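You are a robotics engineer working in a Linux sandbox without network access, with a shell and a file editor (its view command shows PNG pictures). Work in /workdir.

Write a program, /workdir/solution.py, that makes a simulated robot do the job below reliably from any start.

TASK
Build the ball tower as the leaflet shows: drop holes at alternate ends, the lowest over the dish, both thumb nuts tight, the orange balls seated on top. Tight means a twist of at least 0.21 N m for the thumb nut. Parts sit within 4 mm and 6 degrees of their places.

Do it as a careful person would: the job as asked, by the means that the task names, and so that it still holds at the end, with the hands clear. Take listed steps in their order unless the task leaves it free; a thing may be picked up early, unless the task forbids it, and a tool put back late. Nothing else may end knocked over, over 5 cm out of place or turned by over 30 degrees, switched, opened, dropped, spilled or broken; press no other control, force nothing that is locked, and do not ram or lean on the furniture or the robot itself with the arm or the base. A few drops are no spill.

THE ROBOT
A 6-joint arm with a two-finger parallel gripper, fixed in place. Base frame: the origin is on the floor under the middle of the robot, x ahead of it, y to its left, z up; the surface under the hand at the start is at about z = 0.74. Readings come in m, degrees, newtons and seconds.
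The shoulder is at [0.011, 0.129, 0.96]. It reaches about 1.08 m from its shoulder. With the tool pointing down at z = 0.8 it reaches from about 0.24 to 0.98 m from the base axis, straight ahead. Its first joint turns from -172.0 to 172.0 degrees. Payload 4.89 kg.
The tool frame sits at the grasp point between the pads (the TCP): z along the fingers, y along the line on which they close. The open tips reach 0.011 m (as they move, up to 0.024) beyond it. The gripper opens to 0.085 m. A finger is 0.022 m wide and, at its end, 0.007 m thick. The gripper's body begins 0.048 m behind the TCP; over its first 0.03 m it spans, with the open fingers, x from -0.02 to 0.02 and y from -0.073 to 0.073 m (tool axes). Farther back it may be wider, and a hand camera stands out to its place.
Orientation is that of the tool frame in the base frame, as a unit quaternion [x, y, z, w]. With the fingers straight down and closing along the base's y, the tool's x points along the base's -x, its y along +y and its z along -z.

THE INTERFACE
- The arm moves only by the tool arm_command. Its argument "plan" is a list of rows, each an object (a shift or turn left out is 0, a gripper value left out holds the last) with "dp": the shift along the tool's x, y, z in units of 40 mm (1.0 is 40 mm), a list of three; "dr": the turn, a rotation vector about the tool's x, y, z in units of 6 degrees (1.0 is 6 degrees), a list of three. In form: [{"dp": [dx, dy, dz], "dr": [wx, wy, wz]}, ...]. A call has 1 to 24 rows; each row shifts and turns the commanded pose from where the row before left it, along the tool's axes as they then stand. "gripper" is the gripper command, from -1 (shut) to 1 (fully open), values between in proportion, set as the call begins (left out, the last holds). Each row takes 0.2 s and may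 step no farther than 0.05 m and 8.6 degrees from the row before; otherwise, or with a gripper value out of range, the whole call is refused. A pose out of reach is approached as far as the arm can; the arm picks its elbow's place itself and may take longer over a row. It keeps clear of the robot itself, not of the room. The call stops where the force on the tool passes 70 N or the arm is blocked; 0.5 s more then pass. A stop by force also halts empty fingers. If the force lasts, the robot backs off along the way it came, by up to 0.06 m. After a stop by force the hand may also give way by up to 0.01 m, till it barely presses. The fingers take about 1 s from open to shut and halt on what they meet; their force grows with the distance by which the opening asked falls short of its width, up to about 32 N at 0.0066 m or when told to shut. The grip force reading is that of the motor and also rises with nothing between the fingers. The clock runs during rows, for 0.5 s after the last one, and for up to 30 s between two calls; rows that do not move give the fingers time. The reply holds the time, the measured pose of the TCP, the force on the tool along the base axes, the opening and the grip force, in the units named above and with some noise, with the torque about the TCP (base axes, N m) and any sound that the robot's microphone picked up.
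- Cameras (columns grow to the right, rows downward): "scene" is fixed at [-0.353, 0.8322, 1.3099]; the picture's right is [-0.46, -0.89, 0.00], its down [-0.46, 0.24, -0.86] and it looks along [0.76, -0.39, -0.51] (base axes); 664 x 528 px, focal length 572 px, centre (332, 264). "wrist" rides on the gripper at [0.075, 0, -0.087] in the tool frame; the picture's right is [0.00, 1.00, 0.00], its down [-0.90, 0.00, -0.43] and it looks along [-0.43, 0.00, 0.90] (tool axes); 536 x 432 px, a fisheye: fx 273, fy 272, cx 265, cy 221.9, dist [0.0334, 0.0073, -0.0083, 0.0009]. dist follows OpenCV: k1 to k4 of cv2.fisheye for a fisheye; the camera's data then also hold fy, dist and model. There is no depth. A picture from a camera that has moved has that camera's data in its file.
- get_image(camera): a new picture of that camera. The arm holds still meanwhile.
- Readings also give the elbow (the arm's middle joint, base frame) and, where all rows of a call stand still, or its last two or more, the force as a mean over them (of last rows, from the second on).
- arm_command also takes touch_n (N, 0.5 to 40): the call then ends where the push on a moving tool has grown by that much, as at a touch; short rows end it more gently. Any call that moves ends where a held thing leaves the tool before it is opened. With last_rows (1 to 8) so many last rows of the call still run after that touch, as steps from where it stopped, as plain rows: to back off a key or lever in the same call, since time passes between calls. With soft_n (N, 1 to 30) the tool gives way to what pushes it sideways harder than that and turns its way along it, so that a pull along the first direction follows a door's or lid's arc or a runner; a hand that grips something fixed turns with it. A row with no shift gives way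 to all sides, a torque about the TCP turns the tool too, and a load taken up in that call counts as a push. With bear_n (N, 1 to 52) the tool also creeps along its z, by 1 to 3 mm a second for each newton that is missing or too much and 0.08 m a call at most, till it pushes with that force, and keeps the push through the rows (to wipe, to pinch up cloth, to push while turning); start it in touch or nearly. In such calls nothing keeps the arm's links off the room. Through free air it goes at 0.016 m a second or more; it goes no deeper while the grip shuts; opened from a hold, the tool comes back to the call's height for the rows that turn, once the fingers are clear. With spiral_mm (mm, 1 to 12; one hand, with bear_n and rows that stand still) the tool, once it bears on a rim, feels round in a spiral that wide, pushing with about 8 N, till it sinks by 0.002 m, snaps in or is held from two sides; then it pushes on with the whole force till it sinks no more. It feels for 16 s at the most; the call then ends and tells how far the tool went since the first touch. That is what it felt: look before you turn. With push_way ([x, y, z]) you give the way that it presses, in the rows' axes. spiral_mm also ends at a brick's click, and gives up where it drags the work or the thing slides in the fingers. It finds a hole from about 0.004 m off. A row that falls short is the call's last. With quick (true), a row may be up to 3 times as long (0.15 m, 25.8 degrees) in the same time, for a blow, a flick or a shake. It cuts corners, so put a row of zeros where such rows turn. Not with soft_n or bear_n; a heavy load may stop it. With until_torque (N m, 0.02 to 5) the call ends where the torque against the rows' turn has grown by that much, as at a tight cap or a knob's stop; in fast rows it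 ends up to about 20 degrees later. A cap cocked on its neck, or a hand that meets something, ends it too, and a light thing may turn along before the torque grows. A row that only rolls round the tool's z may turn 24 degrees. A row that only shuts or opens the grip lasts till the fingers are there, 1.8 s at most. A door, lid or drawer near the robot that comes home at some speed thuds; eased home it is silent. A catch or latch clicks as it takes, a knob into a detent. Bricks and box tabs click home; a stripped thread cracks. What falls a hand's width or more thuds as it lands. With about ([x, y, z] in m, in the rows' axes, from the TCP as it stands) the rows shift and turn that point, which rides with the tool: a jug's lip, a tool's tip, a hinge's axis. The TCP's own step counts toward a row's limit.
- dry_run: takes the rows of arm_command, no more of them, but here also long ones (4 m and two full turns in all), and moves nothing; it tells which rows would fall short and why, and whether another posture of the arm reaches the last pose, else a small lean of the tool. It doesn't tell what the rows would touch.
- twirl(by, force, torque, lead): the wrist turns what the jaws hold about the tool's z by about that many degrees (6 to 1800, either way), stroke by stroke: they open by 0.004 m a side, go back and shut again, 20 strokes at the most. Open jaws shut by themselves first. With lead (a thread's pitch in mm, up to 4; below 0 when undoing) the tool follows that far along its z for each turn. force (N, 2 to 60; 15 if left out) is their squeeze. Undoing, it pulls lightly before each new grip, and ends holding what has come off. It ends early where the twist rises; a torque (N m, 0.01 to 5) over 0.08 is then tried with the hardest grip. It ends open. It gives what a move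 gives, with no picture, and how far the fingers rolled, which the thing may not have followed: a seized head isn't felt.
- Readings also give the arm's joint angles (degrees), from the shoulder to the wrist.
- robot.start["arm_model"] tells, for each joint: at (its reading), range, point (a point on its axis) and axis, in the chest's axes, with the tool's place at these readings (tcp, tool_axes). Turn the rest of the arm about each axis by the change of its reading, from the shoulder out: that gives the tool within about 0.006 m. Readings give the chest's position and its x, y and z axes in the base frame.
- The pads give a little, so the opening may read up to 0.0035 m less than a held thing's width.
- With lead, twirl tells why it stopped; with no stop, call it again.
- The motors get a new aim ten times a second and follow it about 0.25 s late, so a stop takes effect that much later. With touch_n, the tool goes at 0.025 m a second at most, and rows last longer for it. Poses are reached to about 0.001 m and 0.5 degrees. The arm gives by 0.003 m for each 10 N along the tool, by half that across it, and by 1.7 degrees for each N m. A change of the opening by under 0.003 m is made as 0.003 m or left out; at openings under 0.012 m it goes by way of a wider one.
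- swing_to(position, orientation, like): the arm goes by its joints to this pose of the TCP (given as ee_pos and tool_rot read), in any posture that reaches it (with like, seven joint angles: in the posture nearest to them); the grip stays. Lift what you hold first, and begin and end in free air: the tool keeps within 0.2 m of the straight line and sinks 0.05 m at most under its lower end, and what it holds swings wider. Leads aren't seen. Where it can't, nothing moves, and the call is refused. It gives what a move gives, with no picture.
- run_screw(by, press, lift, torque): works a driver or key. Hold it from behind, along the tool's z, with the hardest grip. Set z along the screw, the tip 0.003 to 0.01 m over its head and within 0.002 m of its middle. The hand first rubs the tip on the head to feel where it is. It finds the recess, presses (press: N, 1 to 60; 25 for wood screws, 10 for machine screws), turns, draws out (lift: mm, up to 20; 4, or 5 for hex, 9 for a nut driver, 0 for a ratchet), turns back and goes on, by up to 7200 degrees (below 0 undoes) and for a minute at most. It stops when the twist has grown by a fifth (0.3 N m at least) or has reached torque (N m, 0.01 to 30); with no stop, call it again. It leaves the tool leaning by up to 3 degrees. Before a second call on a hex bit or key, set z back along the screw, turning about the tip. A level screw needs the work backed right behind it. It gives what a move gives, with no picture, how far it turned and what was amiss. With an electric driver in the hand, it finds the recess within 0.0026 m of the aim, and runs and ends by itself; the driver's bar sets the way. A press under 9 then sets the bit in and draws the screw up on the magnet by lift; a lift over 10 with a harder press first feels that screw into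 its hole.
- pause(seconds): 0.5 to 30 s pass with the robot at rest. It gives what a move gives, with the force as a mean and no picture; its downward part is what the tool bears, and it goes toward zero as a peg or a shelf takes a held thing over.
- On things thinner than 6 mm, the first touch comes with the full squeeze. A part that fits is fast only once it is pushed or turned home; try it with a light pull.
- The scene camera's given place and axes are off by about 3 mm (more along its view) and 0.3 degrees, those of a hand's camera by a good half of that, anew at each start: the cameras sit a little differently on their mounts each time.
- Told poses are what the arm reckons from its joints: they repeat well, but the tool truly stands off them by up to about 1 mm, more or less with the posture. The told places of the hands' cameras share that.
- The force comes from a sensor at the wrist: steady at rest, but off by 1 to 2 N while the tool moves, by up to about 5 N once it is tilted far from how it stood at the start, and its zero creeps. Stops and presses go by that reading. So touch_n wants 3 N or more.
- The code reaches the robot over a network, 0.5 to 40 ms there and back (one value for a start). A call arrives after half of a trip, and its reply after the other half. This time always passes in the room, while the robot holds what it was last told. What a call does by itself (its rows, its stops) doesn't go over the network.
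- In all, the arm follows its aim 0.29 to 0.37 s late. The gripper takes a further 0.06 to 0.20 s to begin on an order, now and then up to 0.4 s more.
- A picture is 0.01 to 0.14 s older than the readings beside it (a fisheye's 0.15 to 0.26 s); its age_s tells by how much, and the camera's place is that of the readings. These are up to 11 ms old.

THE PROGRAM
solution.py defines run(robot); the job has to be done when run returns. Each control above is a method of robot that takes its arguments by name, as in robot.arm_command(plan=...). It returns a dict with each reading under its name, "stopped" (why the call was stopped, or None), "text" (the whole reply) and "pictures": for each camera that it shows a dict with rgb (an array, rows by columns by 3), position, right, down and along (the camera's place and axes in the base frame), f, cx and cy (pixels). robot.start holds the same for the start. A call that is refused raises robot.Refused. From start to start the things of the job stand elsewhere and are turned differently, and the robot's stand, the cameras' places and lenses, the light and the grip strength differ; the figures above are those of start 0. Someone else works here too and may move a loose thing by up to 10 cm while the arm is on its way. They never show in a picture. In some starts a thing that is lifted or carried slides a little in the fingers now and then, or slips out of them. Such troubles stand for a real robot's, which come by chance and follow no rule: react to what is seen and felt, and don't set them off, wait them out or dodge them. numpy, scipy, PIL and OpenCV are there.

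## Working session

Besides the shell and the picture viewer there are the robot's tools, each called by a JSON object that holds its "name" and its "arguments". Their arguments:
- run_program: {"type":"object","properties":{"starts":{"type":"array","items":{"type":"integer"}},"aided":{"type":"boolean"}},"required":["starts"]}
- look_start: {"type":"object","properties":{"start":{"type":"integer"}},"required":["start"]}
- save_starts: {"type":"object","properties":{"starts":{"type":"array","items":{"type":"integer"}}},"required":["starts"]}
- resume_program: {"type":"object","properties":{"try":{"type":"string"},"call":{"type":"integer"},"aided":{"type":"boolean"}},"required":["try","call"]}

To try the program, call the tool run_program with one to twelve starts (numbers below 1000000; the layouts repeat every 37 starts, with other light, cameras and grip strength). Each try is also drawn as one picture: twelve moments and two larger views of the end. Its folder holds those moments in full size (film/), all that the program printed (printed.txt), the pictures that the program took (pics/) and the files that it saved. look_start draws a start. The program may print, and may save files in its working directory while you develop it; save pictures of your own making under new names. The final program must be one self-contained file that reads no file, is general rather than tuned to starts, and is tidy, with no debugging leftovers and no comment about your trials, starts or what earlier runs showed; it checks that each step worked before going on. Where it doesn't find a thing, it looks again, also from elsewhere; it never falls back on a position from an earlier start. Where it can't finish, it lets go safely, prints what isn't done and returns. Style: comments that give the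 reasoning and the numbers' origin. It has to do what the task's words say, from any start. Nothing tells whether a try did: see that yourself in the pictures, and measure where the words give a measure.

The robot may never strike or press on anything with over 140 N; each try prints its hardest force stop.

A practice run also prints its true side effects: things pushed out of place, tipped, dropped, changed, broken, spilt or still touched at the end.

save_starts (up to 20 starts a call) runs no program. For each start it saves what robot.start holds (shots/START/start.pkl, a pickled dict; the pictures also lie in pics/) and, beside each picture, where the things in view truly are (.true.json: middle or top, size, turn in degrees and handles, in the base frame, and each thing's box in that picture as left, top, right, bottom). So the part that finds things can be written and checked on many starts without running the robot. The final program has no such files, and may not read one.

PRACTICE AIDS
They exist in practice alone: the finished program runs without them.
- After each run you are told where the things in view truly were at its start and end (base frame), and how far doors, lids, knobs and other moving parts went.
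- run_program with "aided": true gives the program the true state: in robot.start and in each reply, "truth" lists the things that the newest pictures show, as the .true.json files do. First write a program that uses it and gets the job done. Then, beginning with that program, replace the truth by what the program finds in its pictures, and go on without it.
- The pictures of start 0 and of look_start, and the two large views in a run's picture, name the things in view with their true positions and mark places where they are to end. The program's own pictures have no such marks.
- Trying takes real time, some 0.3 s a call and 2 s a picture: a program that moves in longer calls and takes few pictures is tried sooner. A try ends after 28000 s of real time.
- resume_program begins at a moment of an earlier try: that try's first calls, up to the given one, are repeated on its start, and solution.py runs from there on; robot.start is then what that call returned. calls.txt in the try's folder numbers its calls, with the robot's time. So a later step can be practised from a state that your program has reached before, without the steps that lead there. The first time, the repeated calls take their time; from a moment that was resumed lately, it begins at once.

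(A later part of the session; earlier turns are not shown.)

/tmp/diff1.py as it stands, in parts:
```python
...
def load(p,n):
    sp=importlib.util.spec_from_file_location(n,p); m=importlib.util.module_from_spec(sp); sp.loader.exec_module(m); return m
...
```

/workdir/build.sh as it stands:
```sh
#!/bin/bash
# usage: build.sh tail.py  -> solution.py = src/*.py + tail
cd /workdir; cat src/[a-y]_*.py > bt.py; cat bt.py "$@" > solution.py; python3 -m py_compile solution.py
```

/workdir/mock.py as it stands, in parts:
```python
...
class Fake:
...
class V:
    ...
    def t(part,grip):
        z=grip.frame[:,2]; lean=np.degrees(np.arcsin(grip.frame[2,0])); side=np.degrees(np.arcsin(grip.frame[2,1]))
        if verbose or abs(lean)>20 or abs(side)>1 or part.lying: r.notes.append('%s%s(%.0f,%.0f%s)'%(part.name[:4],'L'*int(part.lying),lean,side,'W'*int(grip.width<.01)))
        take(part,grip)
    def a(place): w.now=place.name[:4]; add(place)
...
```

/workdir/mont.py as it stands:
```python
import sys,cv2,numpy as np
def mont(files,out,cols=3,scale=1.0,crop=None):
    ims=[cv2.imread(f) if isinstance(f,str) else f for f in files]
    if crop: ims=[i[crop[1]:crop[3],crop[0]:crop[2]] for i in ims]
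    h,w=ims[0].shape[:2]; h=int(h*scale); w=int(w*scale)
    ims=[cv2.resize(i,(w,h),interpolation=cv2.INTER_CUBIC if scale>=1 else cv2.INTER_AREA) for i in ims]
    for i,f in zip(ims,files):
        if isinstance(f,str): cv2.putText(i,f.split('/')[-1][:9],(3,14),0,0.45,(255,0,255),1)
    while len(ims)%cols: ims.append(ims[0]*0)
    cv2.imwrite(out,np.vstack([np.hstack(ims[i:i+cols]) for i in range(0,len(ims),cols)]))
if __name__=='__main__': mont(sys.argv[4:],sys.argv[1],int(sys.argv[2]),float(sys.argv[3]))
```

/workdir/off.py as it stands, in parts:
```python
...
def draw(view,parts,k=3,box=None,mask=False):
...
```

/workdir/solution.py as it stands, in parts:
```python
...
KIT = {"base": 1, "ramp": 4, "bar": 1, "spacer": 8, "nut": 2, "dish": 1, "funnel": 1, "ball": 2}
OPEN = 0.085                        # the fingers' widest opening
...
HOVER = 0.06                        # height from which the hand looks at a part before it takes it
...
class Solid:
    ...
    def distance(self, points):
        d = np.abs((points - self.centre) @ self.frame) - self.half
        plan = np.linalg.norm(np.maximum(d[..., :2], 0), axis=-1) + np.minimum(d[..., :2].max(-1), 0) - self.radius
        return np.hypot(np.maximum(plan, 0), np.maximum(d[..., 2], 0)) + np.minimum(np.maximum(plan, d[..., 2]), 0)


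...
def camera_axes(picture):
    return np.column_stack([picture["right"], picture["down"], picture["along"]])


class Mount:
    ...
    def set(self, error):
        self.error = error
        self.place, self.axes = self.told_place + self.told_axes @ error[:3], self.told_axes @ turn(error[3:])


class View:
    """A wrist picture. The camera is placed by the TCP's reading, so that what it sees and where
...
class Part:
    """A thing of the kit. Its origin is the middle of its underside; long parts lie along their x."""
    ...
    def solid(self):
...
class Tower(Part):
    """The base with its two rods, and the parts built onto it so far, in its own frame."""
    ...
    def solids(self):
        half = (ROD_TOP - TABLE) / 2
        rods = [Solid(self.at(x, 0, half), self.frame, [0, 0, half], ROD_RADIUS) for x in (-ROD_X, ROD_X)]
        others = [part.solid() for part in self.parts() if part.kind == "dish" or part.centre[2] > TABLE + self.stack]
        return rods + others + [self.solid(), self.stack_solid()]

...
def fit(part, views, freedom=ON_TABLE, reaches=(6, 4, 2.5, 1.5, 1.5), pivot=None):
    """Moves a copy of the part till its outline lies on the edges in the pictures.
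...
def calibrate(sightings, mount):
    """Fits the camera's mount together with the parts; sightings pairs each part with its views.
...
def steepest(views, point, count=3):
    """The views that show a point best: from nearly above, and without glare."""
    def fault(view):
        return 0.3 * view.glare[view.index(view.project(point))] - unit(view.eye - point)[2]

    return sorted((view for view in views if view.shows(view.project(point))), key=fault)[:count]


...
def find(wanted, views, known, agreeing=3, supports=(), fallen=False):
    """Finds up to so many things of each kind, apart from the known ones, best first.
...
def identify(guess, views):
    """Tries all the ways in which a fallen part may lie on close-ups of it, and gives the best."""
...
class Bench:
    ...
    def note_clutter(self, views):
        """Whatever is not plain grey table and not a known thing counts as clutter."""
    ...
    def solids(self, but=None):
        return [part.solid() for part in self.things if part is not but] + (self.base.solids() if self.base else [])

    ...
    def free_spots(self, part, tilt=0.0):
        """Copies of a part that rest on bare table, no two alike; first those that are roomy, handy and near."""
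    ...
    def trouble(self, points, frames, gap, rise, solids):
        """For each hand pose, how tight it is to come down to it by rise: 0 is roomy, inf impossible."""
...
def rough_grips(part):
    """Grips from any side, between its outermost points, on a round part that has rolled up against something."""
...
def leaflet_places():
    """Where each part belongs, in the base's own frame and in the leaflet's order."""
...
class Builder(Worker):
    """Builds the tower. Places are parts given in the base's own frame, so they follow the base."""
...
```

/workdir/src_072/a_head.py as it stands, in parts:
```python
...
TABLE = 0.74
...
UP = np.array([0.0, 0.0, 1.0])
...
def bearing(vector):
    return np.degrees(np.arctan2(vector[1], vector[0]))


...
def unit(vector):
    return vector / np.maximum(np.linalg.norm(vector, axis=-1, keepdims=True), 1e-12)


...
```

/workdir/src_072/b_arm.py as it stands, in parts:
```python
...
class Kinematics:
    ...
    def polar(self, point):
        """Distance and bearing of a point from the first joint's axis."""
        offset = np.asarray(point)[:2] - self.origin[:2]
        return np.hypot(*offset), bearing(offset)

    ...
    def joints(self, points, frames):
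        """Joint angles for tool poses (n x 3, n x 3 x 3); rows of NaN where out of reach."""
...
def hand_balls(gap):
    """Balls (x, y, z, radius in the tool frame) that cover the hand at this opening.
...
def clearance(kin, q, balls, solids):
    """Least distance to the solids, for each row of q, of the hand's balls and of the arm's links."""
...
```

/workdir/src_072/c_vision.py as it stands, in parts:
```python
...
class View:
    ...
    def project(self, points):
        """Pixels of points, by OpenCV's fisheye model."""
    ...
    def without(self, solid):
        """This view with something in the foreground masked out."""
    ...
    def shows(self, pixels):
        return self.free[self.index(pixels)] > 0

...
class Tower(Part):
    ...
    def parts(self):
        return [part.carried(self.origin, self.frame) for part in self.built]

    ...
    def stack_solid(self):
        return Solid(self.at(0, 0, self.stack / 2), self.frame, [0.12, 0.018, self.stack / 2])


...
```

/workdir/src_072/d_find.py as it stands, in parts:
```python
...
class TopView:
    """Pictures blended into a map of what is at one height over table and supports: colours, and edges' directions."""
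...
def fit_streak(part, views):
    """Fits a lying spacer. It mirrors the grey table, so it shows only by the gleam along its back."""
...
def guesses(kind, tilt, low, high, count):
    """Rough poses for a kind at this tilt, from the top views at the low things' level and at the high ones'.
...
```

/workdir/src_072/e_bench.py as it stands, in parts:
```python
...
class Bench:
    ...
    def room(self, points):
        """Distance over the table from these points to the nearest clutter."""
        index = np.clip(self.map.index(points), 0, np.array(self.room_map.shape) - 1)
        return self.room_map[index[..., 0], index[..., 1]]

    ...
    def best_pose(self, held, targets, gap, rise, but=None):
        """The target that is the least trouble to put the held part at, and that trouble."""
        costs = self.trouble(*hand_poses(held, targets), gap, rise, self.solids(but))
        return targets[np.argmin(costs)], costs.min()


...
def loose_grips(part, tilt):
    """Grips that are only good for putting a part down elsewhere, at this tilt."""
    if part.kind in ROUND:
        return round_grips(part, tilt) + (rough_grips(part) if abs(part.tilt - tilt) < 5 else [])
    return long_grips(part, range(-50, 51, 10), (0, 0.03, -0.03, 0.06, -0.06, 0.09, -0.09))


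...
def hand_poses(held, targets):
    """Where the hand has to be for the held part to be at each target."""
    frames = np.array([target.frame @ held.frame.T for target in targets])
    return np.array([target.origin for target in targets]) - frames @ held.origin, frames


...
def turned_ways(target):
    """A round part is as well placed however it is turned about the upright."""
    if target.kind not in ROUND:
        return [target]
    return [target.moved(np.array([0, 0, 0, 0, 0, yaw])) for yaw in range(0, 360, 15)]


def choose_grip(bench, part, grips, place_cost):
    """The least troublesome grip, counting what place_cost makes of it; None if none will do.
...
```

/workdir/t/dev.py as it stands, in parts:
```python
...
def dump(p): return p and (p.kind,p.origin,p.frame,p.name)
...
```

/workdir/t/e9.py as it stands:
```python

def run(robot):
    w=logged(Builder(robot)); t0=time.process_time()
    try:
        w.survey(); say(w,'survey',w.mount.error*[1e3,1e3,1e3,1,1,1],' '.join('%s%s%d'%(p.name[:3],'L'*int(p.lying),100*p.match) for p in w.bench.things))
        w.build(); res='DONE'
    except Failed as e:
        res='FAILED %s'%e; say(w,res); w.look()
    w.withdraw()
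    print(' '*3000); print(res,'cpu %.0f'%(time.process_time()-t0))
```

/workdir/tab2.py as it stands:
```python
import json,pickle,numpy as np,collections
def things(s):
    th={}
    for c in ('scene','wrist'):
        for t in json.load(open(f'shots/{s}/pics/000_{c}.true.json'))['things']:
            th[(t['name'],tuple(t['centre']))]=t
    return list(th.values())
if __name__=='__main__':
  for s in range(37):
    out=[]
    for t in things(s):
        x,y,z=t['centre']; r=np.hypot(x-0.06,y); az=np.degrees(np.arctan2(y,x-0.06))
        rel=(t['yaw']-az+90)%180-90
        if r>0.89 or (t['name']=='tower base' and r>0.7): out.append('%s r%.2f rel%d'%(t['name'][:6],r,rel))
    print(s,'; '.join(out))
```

View /workdir/v/a.png

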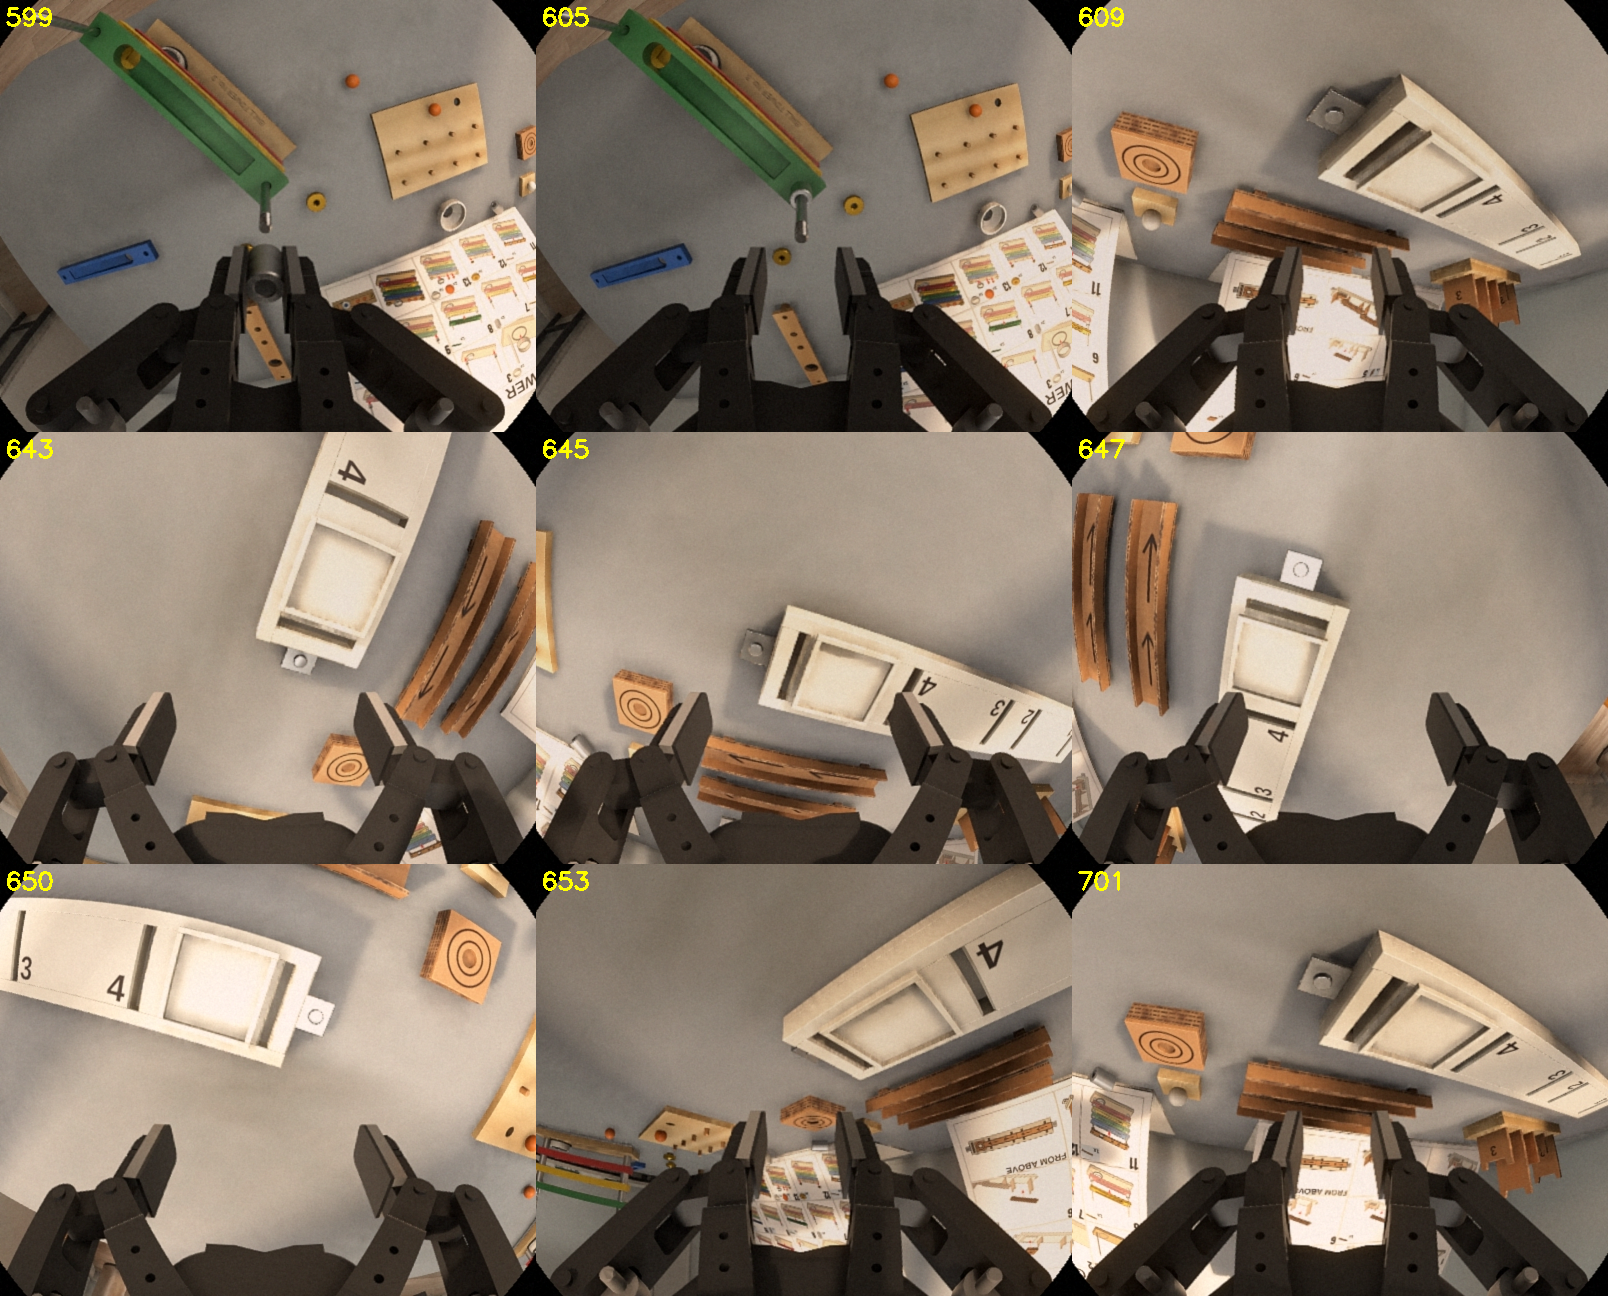

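{"name": "save_starts", "arguments": {"starts": [213,214]}}

```text
shots/213: start.pkl, pics/000_scene.true.json, pics/000_wrist.true.json
shots/214: start.pkl, pics/000_scene.true.json, pics/000_wrist.true.json
```

```bash
cd /workdir && cat off.py | head -60; ls runs/072_start213/pics | grep png | head -30 | tr '\n' ' '; echo; ls runs/072_start214/pics | grep png | head -30 | tr '\n' ' '; head -50 runs/072_start214/calls.txt | tr '\n' ';'; nproc
```

```text
import pickle,glob
from bt import *
from tab2 import things
from mont import mont
np.set_printoptions(precision=2,suppress=True,linewidth=200)
KIND={'tow':'base','cat':'dish','met':'spacer','red':'ramp','yel':'ramp','gre':'ramp','blu':'ramp','top':'bar','ora':'ball'}
def truth_parts(s):
    out=[]
    for t in things(s%37):
        k=KIND[t['name'][:3]]; c=np.array(t['centre'])
        if t['tilt']>45: continue
        z=TABLE if t['foot_top_z'][0]<0.743 else t['foot_top_z'][0]
        out.append(Part(k,[c[0],c[1],z],turn([0,0,t['yaw']]),t['name'].split()[0] if k=='ramp' else k))
    return out
def loadviews(s,run='008'):
    log,t=pickle.load(open(f'runs/{run}_start{s}/log.pkl','rb')); mount=Mount(); V=[]
    for tag,pic,p,F,gap in log:
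        v=View(pic,p,gap,mount); v.tag=tag; V.append(v)
    return V,mount,t
def draw(view,parts,k=3,box=None,mask=False):
    im=view.data['rgb'][:,:,::-1].copy()
    if mask: im[view.free==0]=im[view.free==0]//2+np.array([90,0,60],np.uint8)
    im=cv2.resize(im,None,fx=k,fy=k,interpolation=cv2.INTER_CUBIC)
    for p in parts:
        rows=p.outline((view.eye-p.origin)@p.frame)
        for u in view.project(p.at(rows[:,:3])): cv2.circle(im,tuple(np.int32((u+.5)*k*8-4)),8,(255,255,0),-1,cv2.LINE_AA,3)
    if box is not None:
        c=(view.project(np.array(box[0]))+.5)*k; im=cv2.getRectSubPix(im,(box[1],box[2]),(float(c[0]),float(c[1])))
    return im
def near_views(part,V,maxang=40):
    out=[]
    for v in V:
        d=v.eye-part.origin
        if np.degrees(np.arctan2(np.hypot(*d[:2]),d[2]))<maxang and v.shows(v.project(part.origin)): out.append(v)
    return out
def calviews(s,tags='sb'):
    V,mount,_=loadviews(s); mount.set(pickle.load(open('/tmp/mounts.pkl','rb'))[s])
    return [v for v in V if v.tag in tags]
def fitdims(make,x0,items,scale,reaches=(4,2.5,2,1.5,1.5,1.5,1.5)):
    """make(x)-> outline fn; items: (part, views); parts refit on the table"""
    x=np.array(x0,float); parts=[Part('tmp',p.origin,p.frame) for p,_ in items]; n=len(x)
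    for reach in reaches:
        N=np.eye(n+3*len(parts))*.3; R=np.zeros(len(N)); ms=[]
        for i,(p,(_,W)) in enumerate(zip(parts,items)):
            idx=np.r_[:n,n+3*i:n+3*i+3]
            for v in W:
                def px(xx,pp):
                    return v.project(pp.at(make(xx)((v.eye-p.origin)@p.frame)[:,:3]))
                OUTLINES['tmp']=make(x); rows=make(x)((v.eye-p.origin)@p.frame)
                e=find_edges(p,v,reach)
                if not len(e[0]): continue
                sel=[np.argmin(np.linalg.norm(rows[:,:3]-q,axis=1)) for q in e[0]]
                p0=px(x,p); cols=[px(x+1e-3*scale*d,p) for d in np.eye(n)]+[px(x,p.moved(1e-3*w)) for w in ON_TABLE]
                if any(c.shape!=p0.shape for c in cols): continue
                w=edge_weights(e,reach); J=np.column_stack([np.sum((c-p0)[sel]*e[1],1)/1e-3 for c in cols])*w[:,None]; r=np.sum((p0[sel]-e[2])*e[1],1)*w
                N[np.ix_(idx,idx)]+=J.T@J; R[idx]+=J.T@r
        d=-np.linalg.solve(N,R); x+=d[:n]*scale; parts=[p.moved(d[n+3*i:n+3*i+3]@ON_TABLE) for i,p in enumerate(parts)]
    OUTLINES['tmp']=make(x)
    return x,parts,np.array([match(p,W) for p,(_,W) in zip(parts,items)])
def surveys():
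000_scene.png 000_wrist.png 003_wrist.png 006_wrist.png 008_wrist.png 011_wrist.png 013_wrist.png 016_wrist.png 018_wrist.png 021_wrist.png 023_wrist.png 026_wrist.png 028_wrist.png 031_wrist.png 033_wrist.png 036_wrist.png 038_wrist.png 041_wrist.png 043_wrist.png 049_wrist.png 054_wrist.png 062_wrist.png 072_wrist.png 076_wrist.png 081_wrist.png 087_wrist.png 094_wrist.png 099_wrist.png 104_wrist.png 111_wrist.png 
000_scene.png 000_wrist.png 003_wrist.png 006_wrist.png 008_wrist.png 010_wrist.png 013_wrist.png 015_wrist.png 018_wrist.png 020_wrist.png 022_wrist.png 025_wrist.png 027_wrist.png 029_wrist.png 032_wrist.png 035_wrist.png 037_wrist.png 040_wrist.png 042_wrist.png 048_wrist.png 057_wrist.png 060_wrist.png 062_wrist.png 065_wrist.png 067_wrist.png 070_wrist.png 072_wrist.png 077_wrist.png 080_wrist.png 082_wrist.png 1 1.1 s arm_command;2 4.5 s arm_command;3 4.5 s get_image;4 7.0 s arm_command;5 7.0 s get_image;6 9.4 s arm_command;7 9.4 s get_image;8 11.9 s arm_command;9 11.9 s get_image;10 14.4 s arm_command;11 14.4 s get_image;12 16.9 s arm_command;13 16.9 s get_image;14 19.7 s arm_command;15 19.8 s get_image;16 22.2 s arm_command;17 22.2 s get_image;18 24.7 s arm_command;19 24.7 s get_image;20 27.1 s arm_command;21 27.1 s get_image;22 29.6 s arm_command;23 29.6 s get_image;24 32.1 s arm_command;25 32.1 s get_image;26 34.5 s arm_command;27 34.5 s get_image;28 49.0 s arm_command;29 49.1 s get_image;30 53.1 s arm_command;31 53.1 s get_image;32 57.2 s arm_command;33 57.2 s get_image;34 61.2 s arm_command;35 61.2 s get_image;36 86.5 s arm_command;37 89.7 s arm_command;38 92.8 s arm_command;39 92.8 s get_image;40 96.0 s arm_command;41 97.2 s arm_command;42 99.6 s arm_command;43 101.7 s arm_command;44 107.2 s arm_command;45 109.2 s arm_command;46 109.2 s get_image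;47 113.3 s arm_command;48 113.3 s get_image;49 117.4 s arm_command;50 117.4 s get_image;2
```

```bash
cd /workdir && ./build.sh t/dev.py t/e9.py >/dev/null; cp final_072.py solution.py; cat > rb.py <<'E'
"""offline: the worker's knowledge rebuilt from the pictures of a plain run"""
import json,os,sys,time,bt
from off import *
from mock import Fake
bt.say=lambda w,*a,end='\n': print(*[round(float(x),2) if isinstance(x,float) else x for x in a],end=end)
def numbers(d): return [int(os.path.basename(f)[:-10]) for f in sorted(glob.glob(d+'/pics/*_wrist.png'))]
def view(w,d,n,gap=OPEN):
    pic={k:np.array(v) if isinstance(v,list) else v for k,v in json.load(open(f'{d}/pics/{n:03d}_wrist.json')).items()}
    pic['rgb']=cv2.imread(f'{d}/pics/{n:03d}_wrist.png')[:,:,::-1].copy()
    F=camera_axes(pic)@w.mount.told_axes.T
    return View(pic,pic['position']-F@w.mount.told_place,gap,w.mount)
def rebuild(d):
    s=int(d.split('start')[1]); st=pickle.load(open(f'shots/{s if os.path.exists("shots/%d"%s) else s%37}/start.pkl','rb')); r=Fake(st); w=Builder(r); r.w=w; w.now=''; N=numbers(d); b=w.bench
    sweep=[view(w,d,n) for n in N[1:14]]; rolled=[view(w,d,n) for n in N[14:18]]; w.first=sweep+rolled
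    if not os.path.exists(d+'/rb.pkl'):
        large=find({"leaflet":2,"base":1,"board":1,"ramp":4,"bar":1},sweep,[],agreeing=1); b.base=Tower(next(p for p in large if p.kind=='base'))
        calibrate([(p,steepest(sweep,p.centre,4)+steepest(rolled,p.centre,4)) for p in large if p.kind!='leaflet'],w.mount)
        b.base=fit(b.base,steepest(w.first,b.base.centre,4)); things=find({**KIT,"base":0,"leaflet":2,"board":1},w.first,[b.base])
        pickle.dump((w.mount.error,[(p.kind,p.origin,p.frame,p.name) for p in [b.base]+things]),open(d+'/rb.pkl','wb'))
    m,L=pickle.load(open(d+'/rb.pkl','rb')); w.mount.set(m); F=[Part(*x) for x in L]; b.base=Tower(F[0]); b.things=F[1:]; b.note_clutter(w.first); return w
E
cat > t/r1.py <<'E'
import sys; sys.path.insert(0,'/workdir')
from rb import *
d='runs/072_start214'; w=rebuild(d); b=w.bench
print([(p.name,p.origin.round(3)) for p in b.things if p.kind in('leaflet','nut','funnel','board')], b.base.origin)
b.base.built=leaflet_places()[:15]; b.things=[p for p in b.things if p.kind in('leaflet','funnel','board','ball')]
V=[view(w,d,n) for n in (534,536,538,540,542,544,546)]; C=[view(w,d,n) for n in (552,554,556,561)]
g=find({'nut':3},V,b.things+[b.base],fallen=True); print([(p.centre,p.tilt,p.match) for p in g])
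p=identify(g[0],C); print(p.centre,p.tilt,p.match,p.frame[:,2],p.floor)
lf=[q for q in b.things if q.kind=='leaflet'][0]; print('leaf',lf.yaw,(p.centre-lf.origin)@lf.frame, lf.solid().distance(p.centre))
b.things.append(p); pickle.dump((p.origin,p.frame),open('/tmp/nut214.pkl','wb'))
G=rough_grips(p); print(len(G))
for op in sorted({g.opening for g in G}):
    S=[g for g in G if g.opening==op]; t=b.trouble(np.array([g.point for g in S]),np.array([g.frame for g in S]),op,HOVER,b.solids(but=p)); print(op,len(S),np.isfinite(t).sum(),t.min())
print(p.tilt,[ (s.tilt) for s in itertools.islice(b.free_spots(p,min(p.tilt,90)),3)])
cv2.imwrite('v/a.png',np.hstack([draw(v,[p,lf],4,(p.centre,400,400)) for v in C]))
E
time python3 t/r1.py
```

```text
[('leaflet', array([0.57, 0.63, 0.74])), ('leaflet', array([0.15, 1.04, 0.74])), ('board', array([0.34, 0.52, 0.74])), ('funnel', array([0.47, 0.64, 0.74])), ('nut', array([0.57, 0.5 , 0.74])), ('nut', array([0.53, 0.53, 0.74]))] [0.5  0.27 0.74]
[(array([0.58, 0.59, 0.75]), np.float64(42.0), np.float64(0.6723260438694932)), (array([0.25, 0.73, 0.75]), np.float64(180.0), np.float64(0.5206939484746378)), (array([0.24, 0.87, 0.75]), np.float64(89.99999999999999), np.float64(0.5037246883004576))]
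[0.58 0.6  0.75] 42.0 0.5891770000758013 [ 0.39 -0.54  0.74] 0.74
leaf -46.11540747772223 [ 0.04 -0.01  0.01] 0.012043690877045576
600
0.036 100 3 3.0047063990271616
0.037 100 1 4.386461723197854
0.038 150 0 inf
0.039 250 0 inf
42.0 [np.float64(42.0), np.float64(42.0), np.float64(42.0)]
real	0m19.891s
user	0m20.048s
sys	0m0.521s
```

View /workdir/v/a.png

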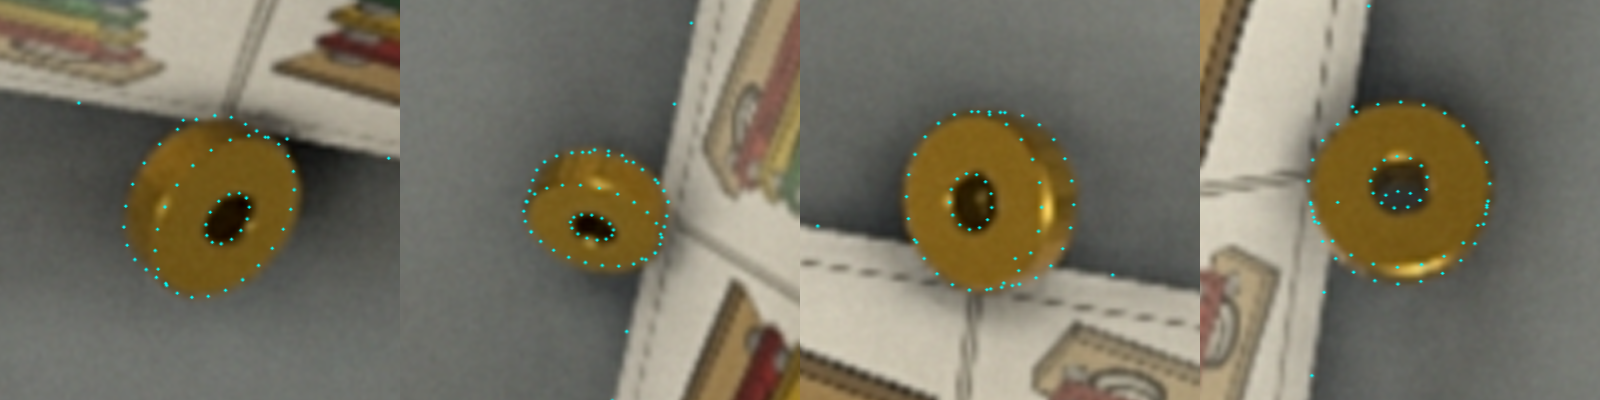

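```bash
cd /workdir && cat > t/r2.py <<'E'
import sys; sys.path.insert(0,'/workdir')
from rb import *
d='runs/072_start214'; w=rebuild(d); b=w.bench
b.base.built=leaflet_places()[:15]; b.things=[p for p in b.things if p.kind in('leaflet','funnel','board','ball')]
p=Part('nut',*pickle.load(open('/tmp/nut214.pkl','rb'))); b.things.append(p)
lf=[q for q in b.things if q.kind=='leaflet'][0]
G=rough_grips(p); S=b.solids(but=p)
for g in G:
    az=bearing(np.cross(g.frame[:,1],-UP)); lean=np.degrees(np.arcsin(g.frame[2,0]))
    if abs(g.frame[:,1]@lf.frame[:,0])<.93: continue
    balls=hand_balls(g.opening); c=g.point+balls[:,:3]@g.frame.T; dd=lf.solid().distance(c)-balls[:,3]
    q=w.kin.joints(g.point,g.frame); h,a=clearance(w.kin,q,balls,S) if not np.isnan(q[0,0]) else ([np.nan],[np.nan])
    off=(g.point-p.centre)@lf.frame[:,1]
    if dd.min()>0: print('az %4.0f lean %3.0f off %5.1f leaf %5.1f ball%d hand %5.1f arm %5.1f low %.1f cost %.1f'%(az,lean,off*1e3,dd.min()*1e3,dd.argmin(),h[0]*1e3,a[0]*1e3,(np.min(c[:,2]-balls[:,3])-TABLE)*1e3,g.cost),b.trouble(g.point[None],g.frame[None],g.opening,HOVER,S))
print(w.kin.polar(p.centre))
E
time python3 t/r2.py
```

```text
az   30 lean  20 off  -8.0 leaf   0.2 ball16 hand   0.2 arm -58.6 low 3.7 cost 8.1 [inf]
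az   30 lean  20 off -11.9 leaf   3.5 ball16 hand   3.5 arm -58.6 low 3.7 cost 8.9 [inf]
az   30 lean  40 off -11.7 leaf   2.3 ball16 hand   2.3 arm -37.7 low 3.6 cost 9.1 [inf]
az   30 lean  40 off -15.6 leaf   5.6 ball16 hand   5.6 arm -35.7 low 3.6 cost 9.9 [inf]
az   45 lean  20 off  -8.1 leaf   4.0 ball3 hand   nan arm   nan low 3.7 cost 8.2 [inf]
az   45 lean  20 off -12.1 leaf   7.5 ball3 hand   nan arm   nan low 3.7 cost 9.0 [inf]
az   45 lean  40 off  -6.9 leaf   1.8 ball3 hand   nan arm   nan low 3.6 cost 8.2 [inf]
az   45 lean  40 off -11.9 leaf   6.1 ball3 hand   nan arm   nan low 3.6 cost 9.2 [inf]
az   45 lean  40 off -15.9 leaf   9.6 ball3 hand   nan arm   nan low 3.6 cost 10.0 [inf]
az   60 lean  20 off -11.8 leaf   2.8 ball3 hand   2.8 arm -57.8 low 3.8 cost 9.0 [inf]
az   60 lean  40 off -11.7 leaf   1.7 ball3 hand   1.7 arm -69.1 low 3.7 cost 9.2 [inf]
az   60 lean  40 off -15.5 leaf   5.0 ball3 hand   5.0 arm -68.5 low 3.7 cost 10.0 [inf]
az -150 lean   0 off  -9.0 leaf   3.5 ball0 hand   3.5 arm   9.5 low 3.0 cost 7.9 [4.38]
az -150 lean -20 off  -8.0 leaf   0.2 ball0 hand   0.2 arm -58.6 low 3.7 cost 8.1 [inf]
az -150 lean -20 off -11.9 leaf   3.5 ball0 hand   3.5 arm -58.6 low 3.7 cost 8.9 [inf]
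az -150 lean -40 off -11.7 leaf   2.3 ball0 hand   2.3 arm -37.7 low 3.6 cost 9.1 [inf]
az -150 lean -40 off -15.6 leaf   5.6 ball0 hand   5.6 arm -35.7 low 3.6 cost 9.9 [inf]
az -135 lean   0 off  -5.1 leaf   4.1 ball13 hand   4.1 arm  12.4 low 3.0 cost 7.2 [3.]
az -135 lean   0 off  -9.1 leaf   8.1 ball13 hand   8.1 arm   9.4 low 3.0 cost 8.0 [3.13]
az -135 lean -20 off  -8.1 leaf   4.0 ball13 hand   4.0 arm -54.4 low 3.7 cost 8.2 [inf]
az -135 lean -20 off -12.1 leaf   7.5 ball13 hand   7.5 arm -51.2 low 3.7 cost 9.0 [inf]
az -135 lean -40 off  -6.9 leaf   1.8 ball13 hand   1.8 arm -69.4 low 3.6 cost 8.2 [inf]
az -135 lean -40 off -11.9 leaf   6.1 ball13 hand   6.1 arm -67.8 low 3.6 cost 9.2 [inf]
az -135 lean -40 off -15.9 leaf   9.6 ball13 hand   9.6 arm -66.4 low 3.6 cost 10.0 [inf]
az -120 lean   0 off  -8.9 leaf   2.9 ball13 hand   2.9 arm  10.5 low 4.5 cost 8.0 [4.39]
az -120 lean -20 off -11.8 leaf   2.8 ball13 hand   2.8 arm -57.8 low 3.8 cost 9.0 [inf]
az -120 lean -40 off -11.7 leaf   1.7 ball13 hand   1.7 arm -69.1 low 3.7 cost 9.2 [inf]
az -120 lean -40 off -15.5 leaf   5.0 ball13 hand   5.0 arm -68.5 low 3.7 cost 10.0 [inf]
(np.float64(0.7938759082048394), np.float64(48.6004533244126))
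real	0m2.412s
user	0m3.189s
sys	0m0.254s
```

```bash
cd /workdir && cat > t/r3.py <<'E'
import sys; sys.path.insert(0,'/workdir')
from rb import *
d='runs/072_start214'; w=rebuild(d); b=w.bench
b.base.built=leaflet_places()[:15]; b.things=[p for p in b.things if p.kind in('leaflet','funnel','board','ball')]
p=Part('nut',*pickle.load(open('/tmp/nut214.pkl','rb'))); b.things.append(p)
for tilt in (0,42):
    spots=[way for s in itertools.islice(b.free_spots(p,tilt),4) for way in turned_ways(s)]
    print(tilt,len(spots),spots[0].tilt,[s.origin for s in spots[::24]])
    G=loose_grips(p,spots[0].tilt)
    g=choose_grip(b,p,G,lambda held,gap:0); print(g and (g.cost,g.point,g.opening))
    if g: print(b.best_pose(g.held,spots,g.opening,HOVER,but=p)[1])
V=[view(w,d,n) for n in (534,536,538,540,542,544,546)]
for n in numbers(d)[-14:]:
    v=view(w,d,n); print(n,v.tcp,bearing(v.frame[:,0]))
E
time python3 t/r3.py
```

```text
0 96 0.0 [array([0.54, 0.54, 0.74]), array([0.58, 0.51, 0.74]), array([0.49, 0.56, 0.74]), array([0.54, 0.58, 0.74])]
None
42 96 42.0 [array([0.53, 0.53, 0.74]), array([0.57, 0.49, 0.74]), array([0.61, 0.44, 0.74]), array([0.53, 0.49, 0.74])]
(np.float64(7.249740576606199), array([0.58, 0.59, 0.77]), np.float64(0.036))
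inf
504 [0.55 0.36 1.02] -162.19574039844983
520 [0.55 0.36 1.01] -158.34826553260606
524 [0.58 0.5  0.83] -149.66139413126197
534 [0.49 0.25 1.02] 62.90895021030539
536 [0.52 0.26 1.03] 152.42582932353005
538 [0.51 0.28 1.02] -117.47266321300464
540 [0.48 0.28 1.03] -27.314777858390077
542 [0.62 0.45 1.06] -141.69406944047574
544 [0.51 0.43 1.06] -136.181465720847
546 [0.53 0.55 1.06] -130.4000712747475
552 [0.57 0.58 0.83] 54.36218692986661
554 [0.6  0.58 0.88] 144.34215572016132
556 [0.6  0.61 0.83] -125.90629028997944
561 [0.55 0.59 0.83] -36.34571219937358
real	0m2.666s
user	0m3.411s
sys	0m0.245s
```

```bash
cd /workdir && cat >> t/r3.py <<'E'
P,F=hand_poses(g.held,spots); print(P[:3],F[:3,:,2],g.frame[:,2],p.frame,spots[0].frame)
E
python3 t/r3.py | tail -16
```

```text
542 [0.62 0.45 1.06] -141.69406944047574
544 [0.51 0.43 1.06] -136.181465720847
546 [0.53 0.55 1.06] -130.4000712747475
552 [0.57 0.58 0.83] 54.36218692986661
554 [0.6  0.58 0.88] 144.34215572016132
556 [0.6  0.61 0.83] -125.90629028997944
561 [0.55 0.59 0.83] -36.34571219937358
[[0.54 0.52 0.77]
 [0.54 0.52 0.77]
 [0.54 0.53 0.77]] [[ 0.  0. -1.]
 [-0. -0. -1.]
 [-0.  0. -1.]] [ 0.  0. -1.] [[ 0.44  0.81  0.39]
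 [-0.6   0.59 -0.54]
 [-0.67  0.    0.74]] [[ 0.74  0.    0.67]
 [ 0.    1.    0.  ]
 [-0.67  0.    0.74]]
```

```bash
cd /workdir && cat >> t/r3.py <<'E'
S=b.solids(but=p); balls=hand_balls(g.opening)
for i in range(0,96,3):
    q=w.kin.joints(P[i],F[i]); 
    c=P[i]+balls[:,:3]@F[i].T
    print(i,P[i],'%.0f'%bearing(F[i][:,0]),q[0],[round(float(x[0])*1000,1) for x in clearance(w.kin,q,balls,S)] if not np.isnan(q[0,0]) else None, (np.min(c[:,2]-balls[:,3])-TABLE)*1e3, b.trouble(P[i:i+1],F[i:i+1],g.opening,HOVER,S))
E
python3 t/r3.py | tail -32
```

```text
0 [0.54 0.52 0.77] -81 [ 36.84  44.52  86.14 130.66  90.   -62.18] [34.9, -15.4] 3.0473875391668903 [inf]
3 [0.54 0.53 0.77] -36 [  36.94   44.96   85.25  130.21   90.   -107.08] [51.5, -16.1] 3.0473875391668903 [inf]
6 [0.54 0.53 0.77] 9 [  37.24   45.25   84.67  129.93   90.   -151.78] [50.8, -15.7] 3.0473875391668903 [inf]
9 [0.53 0.53 0.77] 54 [ 37.58  45.21  84.75 129.96  90.   163.56] [39.7, -14.7] 3.0473875391668903 [inf]
12 [0.53 0.53 0.77] 99 [ 37.75  44.87  85.43 130.31  90.   118.73] [51.5, -13.6] 3.0473875391668903 [inf]
15 [0.53 0.53 0.77] 144 [ 37.66  44.43  86.32 130.75  90.    73.64] [51.5, -13.3] 3.0473875391668903 [inf]
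18 [0.53 0.53 0.77] -171 [ 37.35  44.14  86.9  131.04  90.    28.33] [51.5, -13.4] 3.0473875391668903 [inf]
21 [0.53 0.52 0.77] -126 [ 37.01  44.18  86.83 131.    90.   -17.01] [51.5, -14.2] 3.0473875391668903 [inf]
24 [0.58 0.48 0.77] -81 [ 32.03  44.48  86.22 130.7   90.   -66.99] [13.7, -14.3] 3.0473875391668903 [inf]
27 [0.58 0.49 0.77] -36 [  32.15   44.92   85.34  130.26   90.   -111.87] [41.4, -15.1] 3.0473875391668903 [inf]
30 [0.58 0.49 0.77] 9 [  32.47   45.18   84.82  130.     90.   -156.55] [49.8, -15.4] 3.0473875391668903 [inf]
33 [0.58 0.49 0.77] 54 [ 32.8   45.1   84.97 130.07  90.   158.78] [38.7, -15.4] 3.0473875391668903 [inf]
36 [0.57 0.49 0.77] 99 [ 32.94  44.74  85.7  130.44  90.   113.93] [51.5, -15.0] 3.0473875391668903 [inf]
39 [0.57 0.49 0.77] 144 [ 32.82  44.3   86.58 130.88  90.    68.8 ] [43.3, -14.2] 3.0473875391668903 [inf]
42 [0.57 0.48 0.77] -171 [ 32.5   44.04  87.09 131.14  90.    23.48] [42.0, -13.6] 3.0473875391668903 [inf]
45 [0.57 0.48 0.77] -126 [ 32.17  44.12  86.95 131.06  90.   -21.85] [8.9, -13.6] 3.0473875391668903 [inf]
48 [0.62 0.44 0.77] -81 [ 27.32  44.96  85.25 130.21  90.   -71.7 ] [33.8, -4.8] 3.0473875391668903 [inf]
51 [0.62 0.44 0.77] -36 [  27.47   45.4    84.38  129.78   90.   -116.55] [20.5, -5.0] 3.0473875391668903 [inf]
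54 [0.62 0.45 0.77] 9 [  27.8    45.63   83.92  129.55   90.   -161.22] [45.0, -5.3] 3.0473875391668903 [inf]
57 [0.62 0.45 0.77] 54 [ 28.11  45.52  84.14 129.66  90.   154.09] [37.4, -5.5] 3.0473875391668903 [inf]
60 [0.61 0.45 0.77] 99 [ 28.23  45.13  84.92 130.05  90.   109.21] [41.7, -5.5] 3.0473875391668903 [inf]
63 [0.61 0.45 0.77] 144 [ 28.08  44.69  85.79 130.48  90.    64.06] [18.0, -5.4] 3.0473875391668903 [inf]
66 [0.61 0.44 0.77] -171 [ 27.75  44.47  86.25 130.71  90.    18.73] [20.9, -5.0] 3.0473875391668903 [inf]
69 [0.62 0.44 0.77] -126 [ 27.44  44.58  86.02 130.6   90.   -26.58] [-21.9, -4.8] 3.0473875391668903 [inf]
72 [0.54 0.48 0.77] -81 [ 33.95  41.41  92.35 133.76  90.   -65.06] [-5.7, -3.3] 3.0473875391668903 [inf]
75 [0.54 0.49 0.77] -36 [  34.07   41.83   91.51  133.34   90.   -109.94] [47.9, -5.7] 3.0473875391668903 [inf]
78 [0.54 0.49 0.77] 9 [  34.4    42.09   90.99  133.08   90.   -154.62] [35.8, -7.6] 3.0473875391668903 [inf]
81 [0.53 0.49 0.77] 54 [ 34.75  42.04  91.09 133.13  90.   160.73] [51.5, -7.9] 3.0473875391668903 [inf]
84 [0.53 0.49 0.77] 99 [ 34.91  41.71  91.76 133.47  90.   115.89] [43.9, -6.5] 3.0473875391668903 [inf]
87 [0.53 0.49 0.77] 144 [ 34.8   41.28  92.6  133.88  90.    70.78] [51.5, -4.0] 3.0473875391668903 [inf]
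90 [0.53 0.48 0.77] -171 [ 34.47  41.02  93.12 134.14  90.    25.45] [29.8, -2.0] 3.0473875391668903 [inf]
93 [0.53 0.48 0.77] -126 [ 34.12  41.08  93.01 134.09  90.   -19.9 ] [37.4, -1.7] 3.0473875391668903 [inf]
```

```bash
cd /workdir && for f in q1 s1 b1; do echo "--- $f"; cat t/$f.py; done; sed -n 60,90p off.py
```

```text
--- q1
import sys; sys.path.insert(0,'/workdir')
from off import *
# usage: q1.py RUN "[views]" "x,y,z" [k]
run=sys.argv[1]; P=np.array(eval(sys.argv[3])); k=float(sys.argv[4]) if len(sys.argv)>4 else 1.5
ims=[]
for i in eval(sys.argv[2]):
    v=runview(run,i); im=crop(draw(v,[],k),v,P,k,400,400); cv2.putText(im,str(i),(5,20),0,.7,(255,0,255),2); ims.append(im)
mont(ims,'v/a.png',4)
--- s1
import sys; sys.path.insert(0,'/workdir')
from off import *
# usage: s1.py RUN "[views]" [cols] [what: h b t]
run=sys.argv[1]; ims=[]; what=sys.argv[4] if len(sys.argv)>4 else ''
for i in eval(sys.argv[2]):
    v=runview(run,i); parts=([v.held] if v.held and 'h' in what else [])+([v.base] if 'b' in what else [])+(v.things if 't' in what else [])
    im=draw(v,parts,1); cv2.putText(im,str(i),(5,20),0,.7,(255,0,255),2); ims.append(im); print(i,(v.tcp*1000).round(),np.degrees(np.arcsin(v.frame[2,:2])).round(1),round(v.gap*1000,1))
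mont(ims,'v/a.png',int(sys.argv[3]) if len(sys.argv)>3 else 3)
--- b1
import sys,pickle,glob; sys.path.insert(0,'/workdir')
from off import *
def bench(run,i):
    s=int(run.split('start')[1]); st=pickle.load(open('shots/%d/start.pkl'%(s%37),'rb')); kin=Kinematics(st)
    v=runview(run,i); b=Bench(kin); b.base=v.base; b.things=v.things
    b.map=TopView.__new__(TopView); b.map.supports=(); b.map.corner,b.map.cell,b.map.height,b.room_map,b.table_spots=pickle.load(open('runs/%s/map.pkl'%run,'rb'))
    return b,kin,v
def surveys():
    out={}
    for f in sorted(glob.glob('/workdir/runs/0[14][12]_start*/log.pkl')): out[int(f.split('start')[1].split('/')[0])]=f
    return out
def rawviews(f):
    log,_=pickle.load(open(f,'rb')); mount=Mount(log[0][1],log[0][2],log[0][3]); V=[]
    for tag,pic,p,F,gap in log:
        v=View(pic,p,gap,mount); v.tag=tag; V.append(v)
    return V,mount
def report(s,F):
    T=things(s%37)
    def ok(p):
        t=min(T,key=lambda t:np.hypot(*(p.centre-t['centre'])[:2])); d=np.hypot(*(p.centre-t['centre'])[:2])
        if d>.005: return '?' if p.kind not in('board','leaflet','funnel','nut') else ''
        if p.kind in BOXES and abs(wrap(p.yaw-t['yaw']))>3 or p.kind=='ramp' and p.name not in t['name'] or p.kind in ROUND and abs(p.centre[2]-t['centre'][2])>.002: return '!'
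        return ''
    return ' '.join('%s%s%s%d'%(p.name[:3],'L'*int(p.lying),ok(p),100*p.match) for p in F)
def found(f):
    mount,L=pickle.load(open(f.replace('log.pkl','found.pkl'),'rb')); F=[]
    for k,o,fr,n,m in L: F.append(Part(k,o,fr,n)); F[-1].match=m
    return mount,F

def allsurveys():
    S=surveys(); S.update({s:f'/workdir/runs/008_start{s}/log.pkl' for s in (0,5,8,9,12,13,16,30)}); return S
def survey_data(s):
    f=allsurveys()[s]; V,mount=rawviews(f); m,F=found(f); mount.set(m); return [v for v in V if v.tag in 'sb'],F
def runview(run,i):
    pic,p,F,gap,st=pickle.load(open(sorted(glob.glob(f'/workdir/runs/{run}*/view%03d.pkl'%i),key=len)[0],'rb')); m=st['mount']; pic['rgb']=cv2.imdecode(pic['rgb'],1)
    M=Mount.__new__(Mount); M.told_place,M.told_axes=m[1:]; M.set(m[0]); v=View(pic,p,gap,M); v.st=st
    v.held=st['held'] and Part(*st['held']).carried(p,F); v.base=st['base'] and Tower(Part(*st['base'])); v.things=[Part(*d) for d in st['things']]
    if v.base: v.base.built=leaflet_places()[:st['built']]
```

```bash
cd /workdir && cat > t/r4.py <<'E'
import sys; sys.path.insert(0,'/workdir')
from rb import *
d='runs/072_start213'; w=rebuild(d); b=w.bench
print([(p.name,p.origin.round(3)) for p in b.things if p.kind in('leaflet','spacer','funnel','board')], b.base.origin)
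b.base.built=leaflet_places()[:11]; b.things=[p for p in b.things if p.kind!='spacer' and p.name not in('red','yellow','green','dish')]
true=np.array([.387,.732,.748])
for n in numbers(d):
    v=view(w,d,n)
    if n>380 and v.shows(v.project(true)) and unit(v.eye-true)[2]>.8: print(n,end=' ')
print()
V=[view(w,d,n) for n in (659,661,663,665,667,669,671)]; V=[v.without(b.base.stack_solid()) for v in V]
g=find({'spacer':3},V,b.things+b.base.parts()+[b.base],fallen=True); print([(p.centre,p.tilt,p.match,b.room(p.centre)) for p in g])
low=TopView(V,TABLE+.012); G=guesses('spacer',90,low,None,3); dd=[np.linalg.norm(x[0].centre-true) for x in G]; i=np.argmin(dd); print(i,dd[i],len(G))
S=steepest(V,true); p=fit_streak(G[i][0],S); print(p.centre,p.match,b.room(true)); q=fit(p,S); print(q.centre,q.match)
rm=np.uint8(np.clip(b.room_map*4000,0,255)); top=np.uint8(np.clip(b.map.colour,0,255))[:,:,::-1].copy(); top[b.room_map==0]=top[b.room_map==0]//2+np.array([0,0,120],np.uint8)
cv2.imwrite('v/b.png',cv2.resize(top,None,fx=1.5,fy=1.5))
cv2.imwrite('v/a.png',np.vstack([np.hstack([draw(v,x,5,(true,330,330)) for v in S]) for x in ([],[p])]))
E
time python3 t/r4.py
```

```text
[('leaflet', array([0.51, 0.63, 0.74])), ('leaflet', array([0.15, 1.04, 0.74])), ('board', array([0.35, 0.54, 0.74])), ('funnel', array([0.44, 0.62, 0.74])), ('spacer', array([0.36, 0.46, 0.75])), ('spacer', array([0.19, 0.61, 0.74])), ('spacer', array([0.38, 0.65, 0.74])), ('spacer', array([0.3 , 0.68, 0.74])), ('spacer', array([0.53, 0.49, 0.74])), ('spacer', array([0.64, 0.41, 0.74])), ('spacer', array([0.6 , 0.46, 0.74])), ('spacer', array([0.21, 0.56, 0.75]))] [0.45 0.21 0.74]
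388 392 626 667 718 777 824 874 923 
[(array([0.51, 0.36, 0.75]), np.float64(0.0), np.float64(0.4668352098332168), np.float64(0.30829855659733474)), (array([0.14, 0.76, 0.75]), np.float64(89.99999999999999), np.float32(0.66676646), np.float64(0.0)), (array([0.1 , 0.72, 0.75]), np.float64(89.99999999999999), np.float32(0.3844274), np.float64(0.0))]
0 0.0010012139831001344 120
[0.38 0.73 0.75] -0.4115963 0.054037024344425186
[0.39 0.73 0.75] 0.5950697039809132
real	0m24.555s
user	0m24.714s
sys	0m0.528s
```

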